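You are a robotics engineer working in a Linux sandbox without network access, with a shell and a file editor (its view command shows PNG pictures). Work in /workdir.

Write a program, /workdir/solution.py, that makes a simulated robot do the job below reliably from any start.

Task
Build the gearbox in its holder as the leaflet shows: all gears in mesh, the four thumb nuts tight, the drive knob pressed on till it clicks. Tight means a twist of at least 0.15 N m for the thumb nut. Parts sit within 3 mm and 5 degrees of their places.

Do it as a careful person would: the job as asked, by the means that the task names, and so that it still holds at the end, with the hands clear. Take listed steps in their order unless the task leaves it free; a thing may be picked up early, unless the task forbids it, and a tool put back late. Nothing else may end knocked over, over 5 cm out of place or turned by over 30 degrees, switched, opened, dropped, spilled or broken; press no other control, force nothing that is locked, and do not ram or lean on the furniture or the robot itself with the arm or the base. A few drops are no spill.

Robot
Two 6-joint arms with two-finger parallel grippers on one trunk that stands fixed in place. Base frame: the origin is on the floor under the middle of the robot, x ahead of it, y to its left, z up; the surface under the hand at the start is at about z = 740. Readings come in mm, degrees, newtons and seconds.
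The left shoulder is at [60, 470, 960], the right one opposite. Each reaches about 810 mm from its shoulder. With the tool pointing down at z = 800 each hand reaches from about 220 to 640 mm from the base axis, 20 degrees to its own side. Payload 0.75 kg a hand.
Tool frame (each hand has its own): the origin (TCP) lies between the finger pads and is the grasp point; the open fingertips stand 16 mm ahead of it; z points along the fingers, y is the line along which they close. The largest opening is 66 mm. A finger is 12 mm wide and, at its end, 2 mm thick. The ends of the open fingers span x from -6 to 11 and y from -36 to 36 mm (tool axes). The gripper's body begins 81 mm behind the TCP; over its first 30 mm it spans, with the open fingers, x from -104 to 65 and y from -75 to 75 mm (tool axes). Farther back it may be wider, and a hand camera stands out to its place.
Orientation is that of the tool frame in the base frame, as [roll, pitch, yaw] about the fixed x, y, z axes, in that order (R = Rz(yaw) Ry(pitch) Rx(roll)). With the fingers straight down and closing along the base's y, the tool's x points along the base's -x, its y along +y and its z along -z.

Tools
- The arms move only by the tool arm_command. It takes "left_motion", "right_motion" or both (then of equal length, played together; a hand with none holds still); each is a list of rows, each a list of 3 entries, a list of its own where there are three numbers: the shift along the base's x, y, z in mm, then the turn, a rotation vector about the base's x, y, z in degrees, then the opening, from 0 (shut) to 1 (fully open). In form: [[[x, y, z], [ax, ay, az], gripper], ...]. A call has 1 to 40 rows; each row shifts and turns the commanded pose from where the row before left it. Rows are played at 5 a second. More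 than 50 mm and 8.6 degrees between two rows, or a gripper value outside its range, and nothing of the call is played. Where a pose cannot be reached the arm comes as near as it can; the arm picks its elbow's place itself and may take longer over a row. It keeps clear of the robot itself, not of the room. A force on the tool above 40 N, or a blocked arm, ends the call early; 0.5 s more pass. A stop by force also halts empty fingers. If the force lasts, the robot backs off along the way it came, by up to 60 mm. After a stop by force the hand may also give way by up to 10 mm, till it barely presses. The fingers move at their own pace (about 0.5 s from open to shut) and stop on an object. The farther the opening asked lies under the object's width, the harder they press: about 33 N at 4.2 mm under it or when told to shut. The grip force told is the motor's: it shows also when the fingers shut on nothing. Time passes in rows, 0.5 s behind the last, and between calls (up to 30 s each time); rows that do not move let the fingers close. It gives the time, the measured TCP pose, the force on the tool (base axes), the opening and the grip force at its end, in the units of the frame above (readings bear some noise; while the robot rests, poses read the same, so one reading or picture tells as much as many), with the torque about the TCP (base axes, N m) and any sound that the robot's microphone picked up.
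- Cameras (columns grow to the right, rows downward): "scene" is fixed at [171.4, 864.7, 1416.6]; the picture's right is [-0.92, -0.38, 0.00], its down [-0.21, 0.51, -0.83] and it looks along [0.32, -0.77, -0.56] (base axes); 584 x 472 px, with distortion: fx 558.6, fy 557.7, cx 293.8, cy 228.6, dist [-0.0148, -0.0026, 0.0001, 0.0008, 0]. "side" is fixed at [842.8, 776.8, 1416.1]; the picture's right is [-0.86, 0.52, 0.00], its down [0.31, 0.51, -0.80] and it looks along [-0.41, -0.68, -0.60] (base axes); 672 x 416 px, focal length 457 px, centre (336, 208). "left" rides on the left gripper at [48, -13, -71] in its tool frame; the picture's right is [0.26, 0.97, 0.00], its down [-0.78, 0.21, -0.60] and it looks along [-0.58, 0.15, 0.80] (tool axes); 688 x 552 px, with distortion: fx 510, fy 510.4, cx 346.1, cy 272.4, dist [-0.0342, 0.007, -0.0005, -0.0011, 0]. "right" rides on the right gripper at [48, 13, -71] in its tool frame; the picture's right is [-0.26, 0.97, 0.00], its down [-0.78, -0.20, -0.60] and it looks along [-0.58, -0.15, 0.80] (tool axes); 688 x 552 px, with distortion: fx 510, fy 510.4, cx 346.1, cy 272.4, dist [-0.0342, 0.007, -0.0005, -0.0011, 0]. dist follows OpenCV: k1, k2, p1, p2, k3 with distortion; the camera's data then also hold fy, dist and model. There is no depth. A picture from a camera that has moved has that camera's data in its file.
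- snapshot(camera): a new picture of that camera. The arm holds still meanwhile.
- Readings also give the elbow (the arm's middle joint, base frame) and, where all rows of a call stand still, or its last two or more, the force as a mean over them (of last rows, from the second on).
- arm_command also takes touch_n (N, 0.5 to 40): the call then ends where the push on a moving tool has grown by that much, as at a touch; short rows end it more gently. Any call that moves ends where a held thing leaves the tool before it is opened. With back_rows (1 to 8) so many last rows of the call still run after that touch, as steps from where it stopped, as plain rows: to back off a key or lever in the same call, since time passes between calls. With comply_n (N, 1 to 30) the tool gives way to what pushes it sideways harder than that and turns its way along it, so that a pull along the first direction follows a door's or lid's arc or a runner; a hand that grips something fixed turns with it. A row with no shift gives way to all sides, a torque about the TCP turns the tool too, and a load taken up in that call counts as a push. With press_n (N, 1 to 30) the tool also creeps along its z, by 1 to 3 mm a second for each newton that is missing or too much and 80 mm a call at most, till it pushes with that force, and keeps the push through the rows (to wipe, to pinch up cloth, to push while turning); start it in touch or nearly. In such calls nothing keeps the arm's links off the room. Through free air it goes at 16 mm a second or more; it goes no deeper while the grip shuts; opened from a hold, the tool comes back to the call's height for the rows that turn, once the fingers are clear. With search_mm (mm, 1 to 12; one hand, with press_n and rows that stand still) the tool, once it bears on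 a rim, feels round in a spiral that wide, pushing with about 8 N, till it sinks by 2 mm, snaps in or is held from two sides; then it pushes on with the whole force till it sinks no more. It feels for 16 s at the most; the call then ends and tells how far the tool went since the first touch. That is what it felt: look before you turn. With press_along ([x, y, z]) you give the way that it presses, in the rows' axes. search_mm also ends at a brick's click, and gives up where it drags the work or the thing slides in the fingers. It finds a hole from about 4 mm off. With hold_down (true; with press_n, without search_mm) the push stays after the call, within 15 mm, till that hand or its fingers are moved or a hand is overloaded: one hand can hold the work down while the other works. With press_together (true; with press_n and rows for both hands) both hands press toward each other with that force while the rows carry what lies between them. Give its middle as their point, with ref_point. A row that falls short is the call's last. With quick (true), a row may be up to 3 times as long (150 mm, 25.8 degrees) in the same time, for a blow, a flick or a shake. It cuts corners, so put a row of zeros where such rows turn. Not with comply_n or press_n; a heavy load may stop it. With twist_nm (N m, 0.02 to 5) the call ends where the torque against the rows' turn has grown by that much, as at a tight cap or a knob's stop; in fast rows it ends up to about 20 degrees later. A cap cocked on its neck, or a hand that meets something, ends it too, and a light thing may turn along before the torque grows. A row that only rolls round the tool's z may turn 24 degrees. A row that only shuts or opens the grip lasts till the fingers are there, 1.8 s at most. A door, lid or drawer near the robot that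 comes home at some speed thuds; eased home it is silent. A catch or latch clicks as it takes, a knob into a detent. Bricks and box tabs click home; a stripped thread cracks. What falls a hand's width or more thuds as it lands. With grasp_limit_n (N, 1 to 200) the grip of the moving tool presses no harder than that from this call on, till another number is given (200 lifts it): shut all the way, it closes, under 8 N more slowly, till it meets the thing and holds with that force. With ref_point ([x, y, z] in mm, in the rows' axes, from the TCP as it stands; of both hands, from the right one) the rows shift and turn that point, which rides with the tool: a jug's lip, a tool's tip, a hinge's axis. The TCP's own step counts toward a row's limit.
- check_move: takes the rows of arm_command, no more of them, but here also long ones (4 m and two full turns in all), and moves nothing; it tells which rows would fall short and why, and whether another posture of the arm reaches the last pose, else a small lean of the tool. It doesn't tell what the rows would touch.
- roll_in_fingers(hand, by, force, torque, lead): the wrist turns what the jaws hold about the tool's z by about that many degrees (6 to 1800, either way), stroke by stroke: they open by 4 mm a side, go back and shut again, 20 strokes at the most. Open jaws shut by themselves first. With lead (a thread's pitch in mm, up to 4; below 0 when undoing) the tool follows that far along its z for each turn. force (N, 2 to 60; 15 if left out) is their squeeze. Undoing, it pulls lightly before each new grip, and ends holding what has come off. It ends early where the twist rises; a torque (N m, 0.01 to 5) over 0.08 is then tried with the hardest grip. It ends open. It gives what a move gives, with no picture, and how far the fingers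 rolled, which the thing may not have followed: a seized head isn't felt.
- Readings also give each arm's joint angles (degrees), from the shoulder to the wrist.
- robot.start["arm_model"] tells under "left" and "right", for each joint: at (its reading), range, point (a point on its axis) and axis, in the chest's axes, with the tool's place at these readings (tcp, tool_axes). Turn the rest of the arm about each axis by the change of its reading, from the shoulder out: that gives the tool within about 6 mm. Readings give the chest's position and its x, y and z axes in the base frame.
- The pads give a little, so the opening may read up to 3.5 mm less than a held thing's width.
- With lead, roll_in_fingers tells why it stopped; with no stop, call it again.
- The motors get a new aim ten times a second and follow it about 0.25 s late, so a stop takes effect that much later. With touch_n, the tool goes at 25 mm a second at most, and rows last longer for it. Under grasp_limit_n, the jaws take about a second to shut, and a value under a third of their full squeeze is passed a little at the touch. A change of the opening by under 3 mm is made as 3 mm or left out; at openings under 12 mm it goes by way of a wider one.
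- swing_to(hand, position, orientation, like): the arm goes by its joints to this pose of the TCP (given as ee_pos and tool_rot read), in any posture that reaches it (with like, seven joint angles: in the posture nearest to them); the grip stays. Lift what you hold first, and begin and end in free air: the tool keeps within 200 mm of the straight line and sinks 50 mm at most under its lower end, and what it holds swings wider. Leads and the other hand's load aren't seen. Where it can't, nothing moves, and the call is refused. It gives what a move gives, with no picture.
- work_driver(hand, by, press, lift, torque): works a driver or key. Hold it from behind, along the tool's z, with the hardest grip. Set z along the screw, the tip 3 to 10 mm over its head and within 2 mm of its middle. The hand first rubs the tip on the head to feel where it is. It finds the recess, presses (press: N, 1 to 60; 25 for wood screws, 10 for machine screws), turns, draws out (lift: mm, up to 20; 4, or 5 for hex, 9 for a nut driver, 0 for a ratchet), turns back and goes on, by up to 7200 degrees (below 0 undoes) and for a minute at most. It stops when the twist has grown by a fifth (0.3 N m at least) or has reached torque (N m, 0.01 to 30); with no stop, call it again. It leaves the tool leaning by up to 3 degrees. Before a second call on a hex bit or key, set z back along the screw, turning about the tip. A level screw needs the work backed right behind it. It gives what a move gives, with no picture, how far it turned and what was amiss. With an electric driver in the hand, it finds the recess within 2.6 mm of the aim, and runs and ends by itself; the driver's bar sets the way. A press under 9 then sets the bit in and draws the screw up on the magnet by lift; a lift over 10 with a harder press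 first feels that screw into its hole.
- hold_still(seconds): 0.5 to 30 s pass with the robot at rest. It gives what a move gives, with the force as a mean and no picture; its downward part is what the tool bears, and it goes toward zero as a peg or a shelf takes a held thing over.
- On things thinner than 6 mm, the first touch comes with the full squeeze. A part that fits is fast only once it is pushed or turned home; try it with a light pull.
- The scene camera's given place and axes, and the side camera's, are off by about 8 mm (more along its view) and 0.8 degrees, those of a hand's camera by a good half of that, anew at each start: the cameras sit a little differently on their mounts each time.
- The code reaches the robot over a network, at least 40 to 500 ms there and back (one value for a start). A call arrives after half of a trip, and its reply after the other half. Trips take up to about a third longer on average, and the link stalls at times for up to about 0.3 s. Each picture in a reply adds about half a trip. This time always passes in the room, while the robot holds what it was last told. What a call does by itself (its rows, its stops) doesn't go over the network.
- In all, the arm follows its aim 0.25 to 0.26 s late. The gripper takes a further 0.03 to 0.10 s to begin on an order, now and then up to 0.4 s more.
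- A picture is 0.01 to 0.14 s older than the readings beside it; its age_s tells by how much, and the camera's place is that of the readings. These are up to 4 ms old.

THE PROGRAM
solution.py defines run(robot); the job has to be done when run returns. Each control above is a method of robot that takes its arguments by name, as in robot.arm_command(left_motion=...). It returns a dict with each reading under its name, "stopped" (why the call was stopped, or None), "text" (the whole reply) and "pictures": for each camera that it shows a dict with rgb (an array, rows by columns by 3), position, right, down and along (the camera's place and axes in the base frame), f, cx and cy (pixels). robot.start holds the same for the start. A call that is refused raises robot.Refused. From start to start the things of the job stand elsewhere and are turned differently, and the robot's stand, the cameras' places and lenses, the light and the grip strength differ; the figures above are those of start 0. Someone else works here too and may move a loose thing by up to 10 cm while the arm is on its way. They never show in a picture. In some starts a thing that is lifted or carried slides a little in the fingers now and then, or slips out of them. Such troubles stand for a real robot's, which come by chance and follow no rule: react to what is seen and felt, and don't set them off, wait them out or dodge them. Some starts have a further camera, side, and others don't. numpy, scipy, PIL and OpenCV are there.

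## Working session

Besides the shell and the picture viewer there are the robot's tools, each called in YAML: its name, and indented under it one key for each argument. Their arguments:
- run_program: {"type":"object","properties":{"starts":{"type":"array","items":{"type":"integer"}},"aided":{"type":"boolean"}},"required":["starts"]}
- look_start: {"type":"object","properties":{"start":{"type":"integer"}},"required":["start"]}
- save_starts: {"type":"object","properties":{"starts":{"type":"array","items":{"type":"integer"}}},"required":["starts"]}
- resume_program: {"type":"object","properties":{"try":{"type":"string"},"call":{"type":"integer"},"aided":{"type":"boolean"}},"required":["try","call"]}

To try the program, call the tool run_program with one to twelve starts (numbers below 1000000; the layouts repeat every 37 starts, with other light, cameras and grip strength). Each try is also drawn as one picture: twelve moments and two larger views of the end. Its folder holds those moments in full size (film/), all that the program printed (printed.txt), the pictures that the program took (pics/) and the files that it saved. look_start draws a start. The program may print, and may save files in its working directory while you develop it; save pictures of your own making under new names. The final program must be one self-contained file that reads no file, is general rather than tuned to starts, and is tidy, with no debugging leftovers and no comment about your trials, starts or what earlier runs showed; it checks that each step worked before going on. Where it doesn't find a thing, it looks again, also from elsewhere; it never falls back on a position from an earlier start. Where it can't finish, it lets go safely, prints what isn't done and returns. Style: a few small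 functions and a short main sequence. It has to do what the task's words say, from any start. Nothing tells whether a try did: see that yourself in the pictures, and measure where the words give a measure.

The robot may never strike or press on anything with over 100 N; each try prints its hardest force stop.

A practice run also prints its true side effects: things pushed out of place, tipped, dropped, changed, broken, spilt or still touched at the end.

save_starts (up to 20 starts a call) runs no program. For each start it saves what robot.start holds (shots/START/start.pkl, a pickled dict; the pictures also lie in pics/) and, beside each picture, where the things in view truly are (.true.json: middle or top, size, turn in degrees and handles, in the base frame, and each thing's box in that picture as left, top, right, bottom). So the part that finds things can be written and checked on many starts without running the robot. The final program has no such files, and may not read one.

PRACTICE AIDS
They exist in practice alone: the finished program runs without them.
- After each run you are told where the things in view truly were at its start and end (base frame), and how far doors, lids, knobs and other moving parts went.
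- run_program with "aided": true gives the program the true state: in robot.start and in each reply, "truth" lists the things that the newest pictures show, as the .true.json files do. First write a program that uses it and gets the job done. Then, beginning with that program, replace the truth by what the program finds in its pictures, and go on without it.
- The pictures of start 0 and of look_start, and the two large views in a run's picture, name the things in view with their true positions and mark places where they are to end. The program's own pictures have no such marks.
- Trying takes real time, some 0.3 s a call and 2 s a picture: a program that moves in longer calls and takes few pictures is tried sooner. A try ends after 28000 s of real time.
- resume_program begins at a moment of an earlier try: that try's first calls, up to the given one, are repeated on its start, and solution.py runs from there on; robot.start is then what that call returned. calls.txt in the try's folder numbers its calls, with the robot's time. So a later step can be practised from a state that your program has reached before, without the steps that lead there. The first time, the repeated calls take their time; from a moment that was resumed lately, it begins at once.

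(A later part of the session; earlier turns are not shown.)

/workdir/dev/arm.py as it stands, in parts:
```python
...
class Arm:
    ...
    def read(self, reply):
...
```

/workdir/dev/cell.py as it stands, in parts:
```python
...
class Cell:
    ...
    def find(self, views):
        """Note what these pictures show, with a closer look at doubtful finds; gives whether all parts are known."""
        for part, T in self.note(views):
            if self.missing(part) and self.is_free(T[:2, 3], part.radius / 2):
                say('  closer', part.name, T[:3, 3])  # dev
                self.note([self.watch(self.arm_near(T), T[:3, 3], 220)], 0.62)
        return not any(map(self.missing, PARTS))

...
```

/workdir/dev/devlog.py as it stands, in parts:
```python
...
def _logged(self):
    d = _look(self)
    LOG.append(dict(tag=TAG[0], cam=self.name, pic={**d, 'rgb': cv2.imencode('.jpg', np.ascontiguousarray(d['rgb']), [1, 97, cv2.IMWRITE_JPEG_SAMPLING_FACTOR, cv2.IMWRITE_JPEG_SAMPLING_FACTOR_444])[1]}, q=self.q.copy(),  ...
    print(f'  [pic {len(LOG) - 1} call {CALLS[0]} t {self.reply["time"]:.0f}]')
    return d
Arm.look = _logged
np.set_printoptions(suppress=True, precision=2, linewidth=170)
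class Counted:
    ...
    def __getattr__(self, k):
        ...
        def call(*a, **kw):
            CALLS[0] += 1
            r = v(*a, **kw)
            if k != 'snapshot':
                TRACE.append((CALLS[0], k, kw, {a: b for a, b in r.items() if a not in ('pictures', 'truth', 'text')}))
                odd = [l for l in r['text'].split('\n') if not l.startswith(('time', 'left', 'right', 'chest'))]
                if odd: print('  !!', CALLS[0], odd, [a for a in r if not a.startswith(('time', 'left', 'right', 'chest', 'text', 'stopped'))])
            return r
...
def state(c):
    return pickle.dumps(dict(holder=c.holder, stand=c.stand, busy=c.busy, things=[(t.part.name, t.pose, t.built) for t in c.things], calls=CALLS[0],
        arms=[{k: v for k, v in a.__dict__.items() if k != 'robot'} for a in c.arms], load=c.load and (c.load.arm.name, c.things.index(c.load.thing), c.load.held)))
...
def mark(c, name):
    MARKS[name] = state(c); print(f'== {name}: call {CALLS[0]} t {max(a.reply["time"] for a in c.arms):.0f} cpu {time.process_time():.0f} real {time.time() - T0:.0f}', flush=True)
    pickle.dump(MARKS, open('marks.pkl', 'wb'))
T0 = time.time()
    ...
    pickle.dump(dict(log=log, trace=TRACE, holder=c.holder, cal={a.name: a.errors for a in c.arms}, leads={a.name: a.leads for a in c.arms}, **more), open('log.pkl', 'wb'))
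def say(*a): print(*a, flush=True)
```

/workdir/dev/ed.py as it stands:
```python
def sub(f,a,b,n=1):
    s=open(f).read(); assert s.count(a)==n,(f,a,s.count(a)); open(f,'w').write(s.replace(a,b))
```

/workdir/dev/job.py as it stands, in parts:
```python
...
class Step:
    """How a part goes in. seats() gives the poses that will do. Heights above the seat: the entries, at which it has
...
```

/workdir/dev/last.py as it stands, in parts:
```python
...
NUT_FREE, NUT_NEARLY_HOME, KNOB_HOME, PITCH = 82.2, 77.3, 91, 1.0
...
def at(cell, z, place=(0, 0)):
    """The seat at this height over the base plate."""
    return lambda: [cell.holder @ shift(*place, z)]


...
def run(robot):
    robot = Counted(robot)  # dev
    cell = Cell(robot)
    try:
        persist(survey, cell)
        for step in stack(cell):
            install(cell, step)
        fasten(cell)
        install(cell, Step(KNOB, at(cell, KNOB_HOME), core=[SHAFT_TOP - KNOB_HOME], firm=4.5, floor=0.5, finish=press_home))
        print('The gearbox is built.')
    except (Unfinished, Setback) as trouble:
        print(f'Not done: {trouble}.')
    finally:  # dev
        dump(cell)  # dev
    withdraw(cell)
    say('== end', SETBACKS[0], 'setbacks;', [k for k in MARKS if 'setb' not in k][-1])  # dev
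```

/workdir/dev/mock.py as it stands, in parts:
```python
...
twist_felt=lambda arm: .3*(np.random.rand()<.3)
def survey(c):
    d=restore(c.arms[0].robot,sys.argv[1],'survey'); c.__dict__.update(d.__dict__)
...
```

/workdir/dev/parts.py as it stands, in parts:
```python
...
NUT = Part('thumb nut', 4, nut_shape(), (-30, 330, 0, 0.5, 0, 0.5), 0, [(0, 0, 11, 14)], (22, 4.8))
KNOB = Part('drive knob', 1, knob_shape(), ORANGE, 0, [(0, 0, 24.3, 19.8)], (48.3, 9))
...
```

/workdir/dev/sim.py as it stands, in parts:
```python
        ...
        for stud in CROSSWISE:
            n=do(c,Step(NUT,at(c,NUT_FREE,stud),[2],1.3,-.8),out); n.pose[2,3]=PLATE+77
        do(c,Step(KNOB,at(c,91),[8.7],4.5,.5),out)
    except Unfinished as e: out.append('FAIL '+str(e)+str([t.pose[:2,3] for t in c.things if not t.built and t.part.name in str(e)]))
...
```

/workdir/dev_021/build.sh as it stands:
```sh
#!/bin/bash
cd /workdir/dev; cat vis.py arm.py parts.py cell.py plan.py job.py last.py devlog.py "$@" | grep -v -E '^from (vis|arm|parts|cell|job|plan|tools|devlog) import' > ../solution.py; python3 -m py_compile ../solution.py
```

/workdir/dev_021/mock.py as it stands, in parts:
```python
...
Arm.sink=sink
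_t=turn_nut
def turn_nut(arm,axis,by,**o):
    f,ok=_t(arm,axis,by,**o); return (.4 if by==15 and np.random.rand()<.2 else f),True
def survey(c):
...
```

```bash
cd /workdir/dev; cat vis.py parts.py
```

```text
from contextlib import suppress
from itertools import product

import cv2
import numpy as np
from scipy.spatial import ConvexHull
from scipy.spatial.transform import Rotation


def frame(pos=(0, 0, 0), rot=None):
    T = np.eye(4)
    T[:3, 3] = pos
    if rot is not None:
        T[:3, :3] = rot
    return T


def turn(x=0.0, y=0.0, z=0.0):
    return frame(rot=Rotation.from_rotvec([x, y, z], degrees=True).as_matrix())


def shift(x=0.0, y=0.0, z=0.0):
    return frame((x, y, z))


def inv(T):
    return frame(-T[:3, :3].T @ T[:3, 3], T[:3, :3].T)


def apply(T, P):
    return np.asarray(P, float) @ T[:3, :3].T + T[:3, 3]


def twist(T):
    return np.r_[T[:3, 3], Rotation.from_matrix(T[:3, :3]).as_rotvec(degrees=True)]


def untwist(v):
    return shift(*v[:3]) @ turn(*v[3:])


def yaw_of(T):
    return np.degrees(np.arctan2(T[1, 0] - T[0, 1], T[0, 0] + T[1, 1]))


def tilt_of(T):
    return np.degrees(np.arccos(np.clip(T[2, 2], -1, 1)))


def upright(T):
    return shift(*T[:3, 3]) @ turn(z=yaw_of(T))


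def wrap(angle, period=360):
    return (angle + period / 2) % period - period / 2


class Shape:
    """Edges that a part shows, and the solids that hide what lies behind it."""

    def __init__(self):
        self.points, self.tangents = np.zeros((0, 3)), np.zeros((0, 3))
        self.walls, self.tubes, self.hulls = np.zeros((0, 4)), [], []

    def edge(self, P, T):
        self.points, self.tangents = np.r_[self.points, P], np.r_[self.tangents, T]

    def circle(self, r, z, x=0.0, y=0.0, n=40):
        a = np.arange(n) * 2 * np.pi / n
        self.edge(np.c_[x + r * np.cos(a), y + r * np.sin(a), np.full(n, z)], np.c_[-np.sin(a), np.cos(a), 0 * a])

    def line(self, p, q, n):
        p, q = np.array(p, float), np.array(q, float)
        self.edge(p + np.outer((np.arange(n) + 0.5) / n, q - p), np.tile((q - p) / np.linalg.norm(q - p), (n, 1)))

    def wall(self, r, z0, z1, x=0.0, y=0.0, n=6):
        z = z0 + (np.arange(n) + 0.5) / n * (z1 - z0)
        self.walls = np.r_[self.walls, np.c_[np.full(n, x), np.full(n, y), z, np.full(n, r)]]

    def tube(self, r, z0, z1, x=0.0, y=0.0, bore=0.0):
        self.tubes.append((x, y, r, bore, z0, z1))

    def drum(self, r, z0, z1, x=0.0, y=0.0, bore=0.0, n=32):
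        self.circle(r, z1, x, y, n)
        self.circle(r, z0, x, y, n)
        self.wall(r, z0, z1, x, y, n // 6)
        self.tube(r, z0, z1, x, y, bore)
        if bore:
            self.circle(bore, z1, x, y, n * 2 // 3)

    def pin(self, z0, z1, x=0.0, y=0.0):
        """A steel pin with a chamfered top."""
        self.drum(3.9, z0, z1 - 1.4, x, y, n=12)
        self.wall(3.9, z0, z1 - 1.4, x, y, 8)
        self.circle(2.65, z1, x, y, 12)
        self.tube(2.65, z1 - 1.6, z1, x, y)

    def gear(self, height):
        """Twelve teeth with pointed ends, one of them along x."""
        self.tube(9.5, 0, height)
        lo, hi = 1.4, height - 1.4
        for k in range(12):
            T = turn(z=30 * k)
            self.hull(apply(T, [(r, s * w, z) for r, w in ((9, 1.6), (11.8, 1.6), (13.6, 0.55)) for s in (-1, 1) for z in (lo, hi)]))
            for s in (-1, 1):
                self.line(*apply(T, [(13.6, 0.55 * s, lo), (13.6, 0.55 * s, hi)]), 3)
                self.line(*apply(T, [(10, 0.95 * s, height), (12, 0.95 * s, height)]), 2)
                for z in (lo, hi):
                    self.line(*apply(T, [(11.8, 1.6 * s, z), (13.6, 0.55 * s, z)]), 1)
                    self.line(*apply(T, [(10, 1.6 * s, z), (11.8, 1.6 * s, z)]), 1)

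    def hull(self, corners):
        self.hulls.append(np.unique(ConvexHull(corners).equations.round(6), axis=0))

    def box(self, hx, hy, z0, z1, x=0.0, y=0.0):
        self.hull([(x + i * hx, y + j * hy, z) for i in (-1, 1) for j in (-1, 1) for z in (z0, z1)])

    def add(self, other, z):
        """Take in another shape of round parts, raised by z."""
        self.edge(other.points + (0, 0, z), other.tangents)
        self.walls = np.r_[self.walls, other.walls + (0, 0, z, 0)]
        self.tubes += [(*tube[:4], tube[4] + z, tube[5] + z) for tube in other.tubes]

    def samples(self, eye):
        """Points and tangents of the edges, with the outlines of round walls, that the eye does not see end on."""
        d = eye[:2] - self.walls[:, :2]
        a, b = np.arctan2(d[:, 1], d[:, 0]), np.arccos(np.minimum(self.walls[:, 3] / np.hypot(*d.T), 1))
        sides = [self.walls[:, :3] + self.walls[:, 3:] * np.c_[np.cos(c), np.sin(c), 0 * c] for c in (a + b, a - b)]
        P, tangent = np.vstack([self.points] + sides), np.r_[self.tangents, np.tile([0, 0, 1.0], (2 * len(d), 1))]
        across = np.abs(((P - eye) * tangent).sum(1)) < 0.98 * np.linalg.norm(P - eye, axis=1)
        return P[across], tangent[across]

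    def hides(self, P, eye):
        """Which points lie behind this shape's solids; all in the shape's own frame."""
        D = eye - P
        span = np.linalg.norm(D, axis=1)
        D = D / span[:, None] + 1e-9
        hidden = np.zeros(len(P), bool)
        for x, y, r, bore, z0, z1 in self.tubes:
            t = (np.array([[z0 + 0.05], [z1 - 0.05]]) - P[:, 2]) / D[:, 2]
            lo, hi = np.maximum(t.min(0), 0), np.minimum(t.max(0), span)
            a, off = (D[:, :2] ** 2).sum(1), P[:, :2] - (x, y)
            mid = -(off * D[:, :2]).sum(1) / a
            miss = (off ** 2).sum(1) - mid ** 2 * a
            inside = []
            for radius in (r - 0.05, bore + 0.05):
                half = np.sqrt(np.maximum(radius ** 2 - miss, 0) / a)
                inside.append(np.maximum(np.minimum(hi, mid + half) - np.maximum(lo, mid - half), 0))
            hidden |= inside[0] - inside[1] > 0.2
        for planes in self.hulls:
            rate, gap = D @ planes[:, :3].T, P @ planes[:, :3].T + planes[:, 3] + 0.05
            t = -gap / rate
            lo = np.maximum(np.where(rate < 0, t, -1e9).max(1), 0)
            hidden |= np.minimum(np.where(rate > 0, t, 1e9).min(1), span) - lo > 0.2
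        return hidden


class Picture:
    """One camera picture; poses handed to it are in the camera's frame."""

    def __init__(self, data):
        self.rgb = np.ascontiguousarray(data['rgb'])
        self.focal = np.array([data['f'], data.get('fy', data['f'])])
        self.centre = np.array([data['cx'], data['cy']])
        self.dist = np.array(data.get('dist', np.zeros(5)), float)
        self.size = np.array(self.rgb.shape[1::-1])
        self.smooth = cv2.GaussianBlur(self.rgb.astype(np.float32), (0, 0), 0.7)
        self._slopes = None

    def project(self, P):
        x, y = (P[:, :2] / np.maximum(P[:, 2:], 1.0)).T
        k1, k2, p1, p2, _ = self.dist
        r2 = np.minimum(x * x + y * y, 2.0)
        k = 1 + k1 * r2 + k2 * r2 * r2
        return self.centre + self.focal * np.c_[x * k + 2 * p1 * x * y + p2 * (r2 + 2 * x * x),
                                                y * k + 2 * p2 * x * y + p1 * (r2 + 2 * y * y)]

    def rays(self, uv):
        K = np.array([[self.focal[0], 0, self.centre[0]], [0, self.focal[1], self.centre[1]], [0, 0, 1]])
        flat = cv2.undistortPoints(np.array(uv, float).reshape(-1, 1, 2), K, self.dist).reshape(-1, 2)
        return np.c_[flat, np.ones(len(flat))]

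    def colours(self, uv):
        uv = uv.astype(np.float32)
        flat = uv.reshape(len(uv), -1, 2)
        out = cv2.remap(self.smooth, flat[..., 0], flat[..., 1], cv2.INTER_LINEAR, borderMode=cv2.BORDER_REPLICATE)
        return out.reshape(uv.shape[:-1] + (3,))

    def outline(self, shape, T, others=()):
        """Index, point, pixel and picture normal of each edge sample that is in plain view."""
        eye = inv(T)[:3, 3]
        P, tangent = shape.samples(eye)
        C = apply(T, P)
        uv = self.project(C)
        along = self.project(apply(T, P + 0.1 * tangent)) - uv
        length = np.linalg.norm(along, axis=1)
        seen = (C[:, 2] > 20) & (uv > 4).all(1) & (uv < self.size - 5).all(1)
        seen[seen] = ~shape.hides(P[seen], eye)
        for other, U in others:
            seen[seen] = ~other.hides(apply(inv(U), C[seen]), inv(U)[:3, 3])
        return np.flatnonzero(seen), P[seen], uv[seen], along[seen, ::-1] * (1, -1) / length[seen, None]

    def find_edges(self, uv, normal, reach):
        """Offset along each normal to the likeliest colour step, and that step's strength."""
        s = np.arange(-np.ceil(reach) - 1, np.ceil(reach) + 1.1, 0.5)
        line = uv[:, None] + s[:, None] * normal[:, None]
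        side = normal[:, None, ::-1] * (1, -1)
        profile = sum(self.colours(line + k * side) for k in (-1.2, 0, 1.2)) / 3
        step = np.linalg.norm(profile[:, 2:] - profile[:, :-2], axis=2)
        light = np.sqrt(profile[:, 2:-2].mean(2) + 25) / 10
        peak = (step[:, 1:-1] >= step[:, 2:]) & (step[:, 1:-1] > step[:, :-2])
        merit = peak * np.sqrt(step[:, 1:-1] / light) * np.exp(-0.5 * (s[2:-2] / (0.7 * reach)) ** 2)
        best, rows = merit.argmax(1), np.arange(len(uv))
        a, b, c = (step[rows, best + k] for k in range(3))
        offset = s[best + 2] + 0.25 * (a - c) / np.minimum(a - 2 * b + c, -1e-6)
        found = merit[rows, best] > 0
        return offset * found, b * found / light[rows, best]

    def slopes(self):
        """Half-size maps of how strongly the colour changes in each of eight directions."""
        if self._slopes is None:
            small = np.sqrt(cv2.pyrDown(self.smooth) + 10)
            gx, gy = (cv2.Sobel(small, cv2.CV_32F, *d, scale=0.125) for d in ((1, 0), (0, 1)))
            maps = [np.linalg.norm(gx * np.cos(a) + gy * np.sin(a), axis=2) for a in np.arange(8) * np.pi / 8]
            sharp = [np.minimum(np.maximum(maps[i] - maps[(i + 4) % 8], 0), 0.7) for i in range(8)]
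            self._slopes = [cv2.GaussianBlur(cv2.dilate(m, np.ones((3, 3))), (0, 0), 1.0).astype(np.float32) for m in sharp]
        return self._slopes

    def search(self, shape, guesses, reach, others=()):
        """The guesses, each swung about the camera to where its outline matches best; best first."""
        k = int(reach // 2) + 1
        maps = [np.pad(m, k) for m in self.slopes()]
        found = []
        for T in guesses:
            _, P, uv, normal = self.outline(shape, T, others)
            if len(uv) < 12:
                continue
            pick = slice(None, None, 1 + len(uv) // 250)
            bins = np.round(np.arctan2(normal[pick, 1], normal[pick, 0]) * 8 / np.pi).astype(int) % 8
            score = sum(maps[b][v:v + 2 * k + 1, u:u + 2 * k + 1] for b, (u, v) in zip(bins, (uv[pick] / 2).round().astype(int)))
            move = 2.0 * (np.array(np.unravel_index(score.argmax(), score.shape))[::-1] - k)
            a, b = (r / np.linalg.norm(r) for r in self.rays([uv.mean(0), uv.mean(0) + move]))
            found.append((score.max() / len(bins), turn(*np.degrees(np.cross(a, b))) @ T))
        return sorted(found, key=lambda f: -f[0])

    def fit(self, shape, T, spread, others=(), reaches=(6, 4, 3, 2, 2), prior=None, about=np.eye(4)):
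        """Pose whose edges lie on the picture's, held near the prior by spread (mm, degrees) in a frame on the shape.

        Also gives the share of the visible edge that was matched, and the pose's information matrix."""
        prior = T if prior is None else prior
        hold = np.array([twist(inv(about) @ untwist(e) @ about) for e in 0.01 * np.eye(6)]) * 100 / spread
        hold = hold @ hold.T
        share, info = 0.0, hold
        for reach in reaches:
            _, P, uv, normal = self.outline(shape, T, others)
            if len(P) < 12:
                return T, 0.0, hold
            offset, strength = self.find_edges(uv, normal, reach)
            goal = uv + offset[:, None] * normal
            trust = np.clip((strength - 1.5) / 5, 0, 1)
            for _ in range(3):
                C = apply(T, P)
                miss = ((goal - self.project(C)) * normal).sum(1)
                g = normal * self.focal / C[:, 2:]
                g = np.c_[g, -(g * C[:, :2]).sum(1) / C[:, 2]] @ T[:3, :3]
                J = np.c_[g, np.radians(np.cross(P, g))]
                w = trust / (1 + (miss / (0.2 * reach + 0.1)) ** 2)
                info = J.T @ (J * w[:, None]) + hold
                T = T @ untwist(np.linalg.solve(info, J.T @ (w * miss) + hold @ twist(inv(T) @ prior)))
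            share = float(np.mean((np.abs(miss) < 1.0) & (strength > 2.5)))
        return T, share, info
from arm import *

TABLE, PLATE = 740.0, 754.2
STUDS = 35.355 * np.array([(1, 1), (-1, 1), (-1, -1), (1, -1)])
STUD_TOP, SHAFT_TOP = 84.2, 99.7
PAD = np.array([3.2, 0, 13])
PINS = 24 * np.array([(1, 0), (-0.5, 0.866), (-0.5, -0.866)])


def plate_shape():
    """The base plate with its studs, from the middle of its top."""
    m = Shape()
    for s in (-1, 1):
        m.line((50.1 * s, -45, 0), (50.1 * s, 45, 0), 30)
        m.line((-45, 50.1 * s, 0), (45, 50.1 * s, 0), 30)
    for x, y in STUDS:
        m.wall(2.9, 2, STUD_TOP - 4, x, y, 20)
        m.tube(2.9, 0, STUD_TOP - 3, x, y)
        m.circle(1.9, STUD_TOP, x, y, 12)
        m.circle(2.9, 0, x, y, 12)
    m.circle(12.3, 0)
    m.box(50.1, 50.1, -10, 0)
    return m


def holder_shape():
    """The base plate in its holder."""
    m = plate_shape()
    for s in (-1, 1):
        m.line((64.9 * s, -68, -10), (64.9 * s, 68, -10), 20)
        m.line((-58, 74.9 * s, -10), (58, 74.9 * s, -10), 20)
    for x, y in np.sign(STUDS):
        m.circle(3.95, -9.55, 57.07 * x, 67.08 * y, 12)
    m.box(64.9, 74.9, -13, -10)
    return m


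def loft(*levels):
    """Corners of a solid from its levels, each a z with the spans along x and y."""
    return np.array([(x, y, z) for z, *span in levels for x in span[:2] for y in span[2:]], float)


def finger_corners(width, side):
    """Corners of one finger in the tool's frame."""
    corners = loft((16.3, -1, 8.4, -0.1, 1.5), (-18, -23.4, 14.7, 3.5, 17.3), (-35, -30, 18, 5.2, 26), (-75, -32, 25, 5.2, 28))
    return (corners + (0, width / 2, 0)) * (1, side, 1)


def fingers_shape(width):
    m = Shape()
    for side in (-1, 1):
        m.hull(finger_corners(width, side))
    return m


def skin(corners):
    """Points about 5 mm apart on the faces of a solid, given as four corners for each of its levels."""
    rings = corners.reshape(-1, 4, 3)[:, [0, 1, 3, 2]]
    faces = [rings[0]] + [(a[k - 1], a[k], b[k], b[k - 1]) for a, b in zip(rings, rings[1:]) for k in range(4)]
    points = []
    for a, b, c, d in faces:
        for u in np.linspace(0, 1, int(np.linalg.norm(c - d) / 5) + 2):
            points.append(np.linspace(a + u * (b - a), d + u * (c - d), int(np.linalg.norm(d - a) / 5) + 2))
    return np.vstack(points)


FINGER_SKIN = np.vstack([skin(finger_corners(0, 1)), skin(loft((-35, 15, 19, 6, 27), (-46, 15, 30, 6, 28), (-56, 15, 29, 6, 28)))])
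RAIL = loft((-70, -20, 16, -76, 76), (-96, -23, 19, -76, 76))
WRIST = loft((-90, -30, 26, -33, 33), (-200, -30, 30, -30, 30))
CAMERA = loft((-63, 38, 47, 2, 24), (-69, 28, 57, 0, 26), (-80, 17, 65, 0, 26), (-93, 17, 55, -4, 22))
BRACKET = loft((-98, -106, -25, -24, 24), (-140, -106, -25, -24, 24))
BODY_SKIN = np.vstack([skin(solid) for solid in (RAIL, WRIST, CAMERA, BRACKET)])


def hand_skin(*openings):
    """Points on the right hand, with its fingers at each of these openings; the left hand is its mirror image."""
    return np.vstack([BODY_SKIN] + [(FINGER_SKIN + (0, w / 2, 0)) * (1, side, 1) for w in openings for side in (-1, 1)])


def clearance(points, posts):
    """How near the points come to upright cylinders (x, y, radius, top)."""
    posts = posts[(posts[:, :2] + posts[:, 2:3] + 20 > points[:, :2].min(0)).all(1) &
                  (posts[:, :2] - posts[:, 2:3] - 20 < points[:, :2].max(0)).all(1)]
    points = points[points[:, 2] < posts[:, 3].max(initial=0) + 20]
    side = np.hypot(points[:, :1] - posts[:, 0], points[:, 1:2] - posts[:, 1]) - posts[:, 2]
    return np.maximum(side, points[:, 2:] - posts[:, 3]).min(initial=20)


def room_for(arm, T, hand, posts):
    return clearance(apply(T, hand * (1, -arm.side, 1)), posts)


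def carrier_shape(disc, planets=0):
    """A carrier's disc and pins, with so many planets on them."""
    m = Shape()
    m.drum(28.9, disc - 7.1, disc, n=60)
    for x, y in PINS[planets:]:
        m.pin(disc, disc + 19.55, x, y)
    for x, y in PINS[:planets]:
        m.drum(7.47, disc + 12.1, disc + 21.1, x, y, 4.12)
        m.tube(13, disc, disc + 12, x, y)
    return m


def output_shape():
    m = carrier_shape(26.15)
    m.drum(12, 0, 9)
    m.tube(15, 9, 19)
    return m


def middle_shape():
    m = carrier_shape(28.8)
    m.gear(12.5)
    m.tube(7, 12.5, 21.7)
    return m


def planet_shape():
    m = Shape()
    m.gear(12.1)
    m.drum(7.47, 12.1, 21.1, bore=4.12)
    return m


def shaft_shape(foot):
    m = Shape()
    m.pin(foot, 52.5)
    return m


def sun_shape():
    m = shaft_shape(22.7)
    m.gear(12.9)
    m.drum(6.9, 12.9, 22.7)
    return m


def housing_shape(height, bore):
    m = Shape()
    m.drum(44, 0, height, n=80)
    m.tubes[0] = (0, 0, 44, bore, 0, height)
    for x, y in STUDS:
        m.drum(6.97, 0, height, x, y, 3.29, 24)
    return m


def ring_shape():
    m = housing_shape(29.5, 38.7)
    m.circle(38.7, 0, n=60)
    for k in range(36):
        for s in (-1, 1):
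            m.line(*apply(turn(z=10 * k), [(35, 0.62 * s, 29.5), (38.5, 1.7 * s, 29.5)]), 2)
    return m


def cover_shape():
    m = housing_shape(15.8, 0)
    m.drum(15.95, 15.8, 25.8, bore=11.95, n=40)
    m.circle(5.9, 19.2, n=20)
    return m


def bearing_shape():
    m = Shape()
    m.drum(10.97, 0, 7, bore=4.34)
    m.circle(9.41, 7)
    m.circle(6.03, 7, n=24)
    return m


def nut_shape():
    m = Shape()
    m.circle(11, 14)
    m.circle(3.31, 14, n=26)
    m.circle(11.3, 4.3)
    m.wall(11.3, 4.3, 14)
    m.tube(11, 4.3, 14, bore=3.31)
    m.drum(6.5, 0, 4.3, n=24)
    return m


def knob_shape():
    m = Shape()
    m.drum(24.05, 7.8, 19.8, n=60)
    m.tube(10, 0, 7.8)
    return m


class Part:
    """One kind of part, upright, from the middle of its foot.

    colour: limits of hue, saturation and brightness (the table's is 1). period: the turn after which it looks
    the same, 0 if round. posts: upright cylinders (x, y, radius, top) that hold it, the first being its body.
    grip: the width between the pads, and the height of the fingertips. lever: the radius at which its turn has to fit."""

    def __init__(self, name, count, shape, colour, period, posts, grip, feet=(TABLE,)):
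        self.name, self.count, self.shape, self.colour, self.period, self.feet = name, count, shape, colour, period, feet
        self.posts, (self.width, self.tips) = np.array(posts, float), grip
        self.radius, self.height = (np.hypot(*self.posts[:, :2].T) + self.posts[:, 2]).max(), self.posts[:, 3].max()
        self.lever = {0: 2, 90: 50}.get(period, 13)

    def yaws(self, step):
        return np.arange(0, self.period or 1, step)

    def copies(self):
        """The turns that leave the part as it is."""
        return [turn(z=a) for a in np.arange(0, 360, self.period or 10)]

    def grips(self, lean):
        """Poses of the tool, from the part, in which it can be gripped at this lean."""
        lowest = 3.3 * np.cos(np.radians(lean)) + 5.2 * np.sin(np.radians(lean))
        tool = shift(z=self.tips + lowest) @ leaning(0, lean) @ shift(*-PAD)
        if self is RING:
            return [turn(z=a) @ shift(39.3) @ turn(z=b) @ tool for a in (-15, -5, 5, 15) for b in (-90, 90)]
        if self is OUTPUT:
            return [shift(*PINS[0]) @ turn(z=a) @ tool for a in range(90, 271, 10)]
        if self is MIDDLE:  # closing along the radius, so that a push on its gear cannot tip it in the fingers
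            return [shift(*PINS[0]) @ turn(z=a + b) @ tool for a in (90, 270) for b in (-10, 0, 10)]
        return [turn(z=a) @ tool for a in self.yaws(10)]

    def corner_grips(self, lean):
        """Grips for a small part in a corner: the wide open hand stands to one side of it, and one finger draws it in."""
        aside, tool = (66 - self.width) / 2 - 4.5, shift(z=-self.tips) @ self.grips(lean)[0]
        return [turn(z=a) @ shift(0, side * aside, self.tips + 0.6) @ turn(x=-side * cant) @ tool
                for side in (-1, 1) for cant in (0, 6) for a in np.arange(0, self.period or 10, 2.5)]

    def posts_at(self, T):
        tops = apply(T, np.c_[self.posts[:, :2], self.posts[:, 3]])
        return np.c_[tops[:, :2], self.posts[:, 2], tops[:, 2]]


HOLDER = holder_shape()
ORANGE = (14, 29, 0.63, 1, 0.5, 9)
OUTPUT = Part('output carrier', 1, output_shape(), ORANGE, 120, [(0, 0, 29, 26.2)] + [(x, y, 3.9, 45.7) for x, y in PINS], (7.8, 33))
MIDDLE = Part('middle carrier', 1, middle_shape(), (208, 236, 0.5, 1, 0.3, 9), 120,
              [(0, 0, 29, 28.8)] + [(x, y, 3.9, 48.4) for x, y in PINS], (7.8, 35.5))
RING = Part('ring gear', 2, ring_shape(), (-30, 330, 0, 0.27, 0.36, 1.3), 90,
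            [(0, 0, 44, 29.5)] + [(x, y, 7, 29.5) for x, y in STUDS], (9.4, 19))
PLANET = Part('planet gear', 6, planet_shape(), (41, 60, 0.7, 1, 0.3, 9), 30, [(0, 0, 7.5, 21.1), (0, 0, 13.6, 12.1)], (15, 13.6))
SUN = Part('sun gear', 1, sun_shape(), (-15, 13, 0.62, 1, 0.2, 9), 30, [(0, 0, 3.9, 52.5), (0, 0, 7, 22.7), (0, 0, 13.6, 13)], (7.8, 30))
COVER = Part('cover', 1, cover_shape(), (155, 195, 0.45, 1, 0.15, 9), 90,
             [(0, 0, 16, 25.8), (0, 0, 44, 15.8)] + [(x, y, 7, 15.8) for x, y in STUDS], (31.9, 17.3))
BEARING = Part('ball bearing', 1, bearing_shape(), (208, 240, 0.33, 1, 0.3, 9), 0, [(0, 0, 11, 7)], (22, 2), (TABLE + 16, TABLE))
NUT = Part('thumb nut', 4, nut_shape(), (-30, 330, 0, 0.5, 0, 0.5), 0, [(0, 0, 11, 14)], (22, 4.8))
KNOB = Part('drive knob', 1, knob_shape(), ORANGE, 0, [(0, 0, 24.3, 19.8)], (48.3, 9))
PARTS = (OUTPUT, MIDDLE, RING, PLANET, SUN, COVER, BEARING, NUT, KNOB)
GEARS, SMALL = (MIDDLE, PLANET, SUN), (PLANET, SUN, NUT)
```

```bash
cd /workdir/dev; python3 - <<'E'
from ed import sub
sub('sim.py',"Step(NUT,at(c,NUT_FREE,stud),[2],1.3,-.8)","Step(NUT,at(c,NUT_FREE,stud),casing=[2],firm=1.3,floor=-.8)")
sub('sim.py',"Step(KNOB,at(c,91),[8.7],4.5,.5)","Step(KNOB,at(c,91),core=[8.7],firm=4.5,floor=.5)")
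s=open('devlog.py').read()
s=s.replace("def say(*a): print(*a, flush=True)\n","")
s=s.replace("np.set_printoptions","""import builtins
_OUT = []
def say(*a):
    if not _OUT: _OUT.append(open('log.txt', 'w'))
    builtins.print(*a, file=_OUT[0], flush=True)
def print(*a, **k):
    say(*a); builtins.print(*a, **k)
np.set_printoptions""")
s=s.replace("    print(f'  [pic","    say(f'  [pic").replace("if odd: print(","if odd: say(").replace("MARKS[name] = state(c); print(","MARKS[name] = state(c); say(").replace("real {time.time() - T0:.0f}', flush=True)","real {time.time() - T0:.0f}')")
open('devlog.py','w').write(s)
sub('last.py',"say('== end',","print('== end',")
sub('cell.py',"T[:3, 3], 220)], 0.62)","T[:3, 3], 220)], 0.66)")
E
./build.sh; tail -5 devlog.py; (python3 sim.py "[3,16,28,31,36,18]" > /tmp/s0.txt 2>&1 &) ; timeout 500 python3 mock.py 021_start3 3 2>&1 | tail; cat /tmp/s0.txt
```

```text
    CALLS[0] = s['calls']
    return c
def dump(c, **more):
    log = [{**l, 'fits': [(sh.__dict__, T) for sh, T in l.get('fits', [])]} for l in LOG]
    pickle.dump(dict(log=log, trace=TRACE, holder=c.holder, cal={a.name: a.errors for a in c.arms}, leads={a.name: a.leads for a in c.arms}, **more), open('log.pkl', 'wb'))
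thumb nut: it does not run down its thread
thumb nut: it does not run down its thread
thumb nut: it does not run down its thread
thumb nut: it does not run down its thread
Not done: a thumb nut does not run down its thread.
== end 0 setbacks; thumb nut 3
3 [480.  50.] 66s thu->(634,37) -14 l lean 40 q2 69 q4 -3 q5 31/24 | thu->(583,30) -17 CORNER l lean 35 q2 64 q4 -23 q5 38/30
```

```bash
cd /workdir/dev; grep -n -E '==|turned|nut at|strokes|thumb' /tmp/log.txt | tail -40 | cut -c1-200; cat /tmp/s0.txt
```

```text
645:  see thumb nut [0. 0. 0. 0. 0. 0.] share 0.90 seen 1.00
646:  nut at 82.20 [-0.01  0.31 -0.01 -0.07 -0.    0.05]
647:  turned 60 [ 3.41 -0.95  2.45  0.25  0.46 -0.06] z 88.5 w 22 0.0 [-0.7, 0.0, 0.6] [ 0.01 -0.01 -0.01] felt 0.30 t 1004.8000000000691
649:  see thumb nut [0. 0. 0. 0. 0. 0.] share 0.90 seen 1.00
650:  nut at 82.20 [-0.01  0.31 -0.02 -0.07 -0.    0.04]
651:  turned 60 [ 3.41 -0.95  2.45  0.25  0.47 -0.06] z 88.5 w 22 0.0 [-0.7, 0.0, 0.6] [ 0.01 -0.01 -0.01] felt 0.00 t 1011.2000000000701
653:  see thumb nut [0. 0. 0. 0. 0. 0.] share 0.90 seen 1.00
654:  nut at 82.20 [-0.05  0.29 -0.02 -0.07 -0.01  0.05]
655:thumb nut: it does not run down its thread
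658:  see thumb nut [0. 0. 0. 0. 0. 0.] share 0.90 seen 1.00
661:  strokes left merit -6.3 35 60
665:  see thumb nut [0. 0. 0. 0. 0. 0.] share 0.90 seen 1.00
666:  nut at 82.20 [ 0.06  0.04  0.01 -0.01  0.02 -0.01]
667:  turned 60 [ 3.36 -0.87  2.42  0.25  0.46 -0.06] z 88.5 w 22 0.0 [-0.7, 0.0, 0.6] [ 0.01 -0.01 -0.01] felt 0.00 t 1027.5000000000728
669:  see thumb nut [0. 0. 0. 0. 0. 0.] share 0.90 seen 1.00
670:  nut at 82.20 [-0.01  0.31 -0.02 -0.07 -0.    0.05]
671:  turned 60 [ 3.41 -0.95  2.45  0.25  0.46 -0.06] z 88.5 w 22 0.0 [-0.7, 0.0, 0.6] [ 0.01 -0.01 -0.01] felt 0.30 t 1033.9000000000738
673:  see thumb nut [0. 0. 0. 0. 0. 0.] share 0.90 seen 1.00
674:  nut at 82.20 [-0.01  0.31 -0.02 -0.07 -0.    0.04]
675:  turned 60 [ 3.41 -0.95  2.45  0.25  0.46 -0.06] z 88.5 w 22 0.0 [-0.7, 0.0, 0.6] [ 0.01 -0.01 -0.01] felt 0.00 t 1040.3000000000748
677:  see thumb nut [0. 0. 0. 0. 0. 0.] share 0.90 seen 1.00
678:  nut at 82.20 [-0.01  0.31 -0.02 -0.07 -0.01  0.05]
679:thumb nut: it does not run down its thread
682:  see thumb nut [0. 0. 0. 0. 0. 0.] share 0.90 seen 1.00
685:  strokes left merit -6.3 35 60
689:  see thumb nut [0. 0. 0. 0. 0. 0.] share 0.90 seen 1.00
690:  nut at 82.20 [ 0.05  0.06  0.01 -0.01  0.02 -0.01]
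691:  turned 60 [ 3.37 -0.89  2.41  0.25  0.46 -0.06] z 88.5 w 22 0.0 [-0.7, 0.0, 0.6] [ 0.01 -0.01 -0.01] felt 0.00 t 1056.6000000000774
693:  see thumb nut [0. 0. 0. 0. 0. 0.] share 0.90 seen 1.00
694:  nut at 82.20 [-0.01  0.31 -0.02 -0.07 -0.    0.05]
695:  turned 60 [ 3.41 -0.95  2.45  0.25  0.47 -0.06] z 88.5 w 22 0.0 [-0.7, 0.0, 0.6] [ 0.01 -0.01 -0.01] felt 0.00 t 1063.0000000000784
697:  see thumb nut [0. 0. 0. 0. 0. 0.] share 0.90 seen 1.00
698:  nut at 82.20 [-0.01  0.31 -0.02 -0.07 -0.    0.05]
699:  turned 60 [ 3.41 -0.95  2.45  0.25  0.47 -0.06] z 88.5 w 22 0.0 [-0.7, 0.0, 0.6] [ 0.01 -0.01 -0.01] felt 0.00 t 1069.4000000000794
701:  see thumb nut [0. 0. 0. 0. 0. 0.] share 0.90 seen 1.00
702:  nut at 82.20 [-0.01  0.31 -0.02 -0.07 -0.01  0.05]
703:thumb nut: it does not run down its thread
706:  see thumb nut [0. 0. 0. 0. 0. 0.] share 0.90 seen 1.00
709:Not done: a thumb nut does not run down its thread.
711:== end 0 setbacks; thumb nut 3
3 [480.  50.] 66s thu->(634,37) -14 l lean 40 q2 69 q4 -3 q5 31/24 | thu->(583,30) -17 CORNER l lean 35 q2 64 q4 -23 q5 38/30
```

```bash
cd /workdir/dev; python3 - <<'E'
from ed import sub
sub('mock.py',"def survey(c):","_t=turn_nut\nturn_nut=lambda *a,**k: _t(*a,**k) or True\ndef survey(c):")
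E
timeout 560 python3 mock.py 021_start3 3 2>&1 | tail; cat /tmp/s0.txt
```

```text
The gearbox is built.
== end 0 setbacks; drive knob 1
3 [480.  50.] 66s thu->(634,37) -14 l lean 40 q2 69 q4 -3 q5 31/24 | thu->(583,30) -17 CORNER l lean 35 q2 64 q4 -23 q5 38/30
16 [530. 100.] 67s thu->(642,86) -19 CORNER l lean 38 q2 66 q4 -23 q5 36/25 | pla->(321,-298) -4 r lean 8 q2 17 q4 12 q5 24/57 | pla->(599,-265) -4 r lean 8 q2 53 q4 -0 q5 58/57 | cov->(582,-61) -6 r lean 35 q2 55 q4 3 q5 27/31 | bal->(389,-246) -4 r lean 8 q2 25 q4 1 q5 31/55 | dri->(492,-370) -3 r lean 0 q2 36 q4 -0 q5 48/65
```

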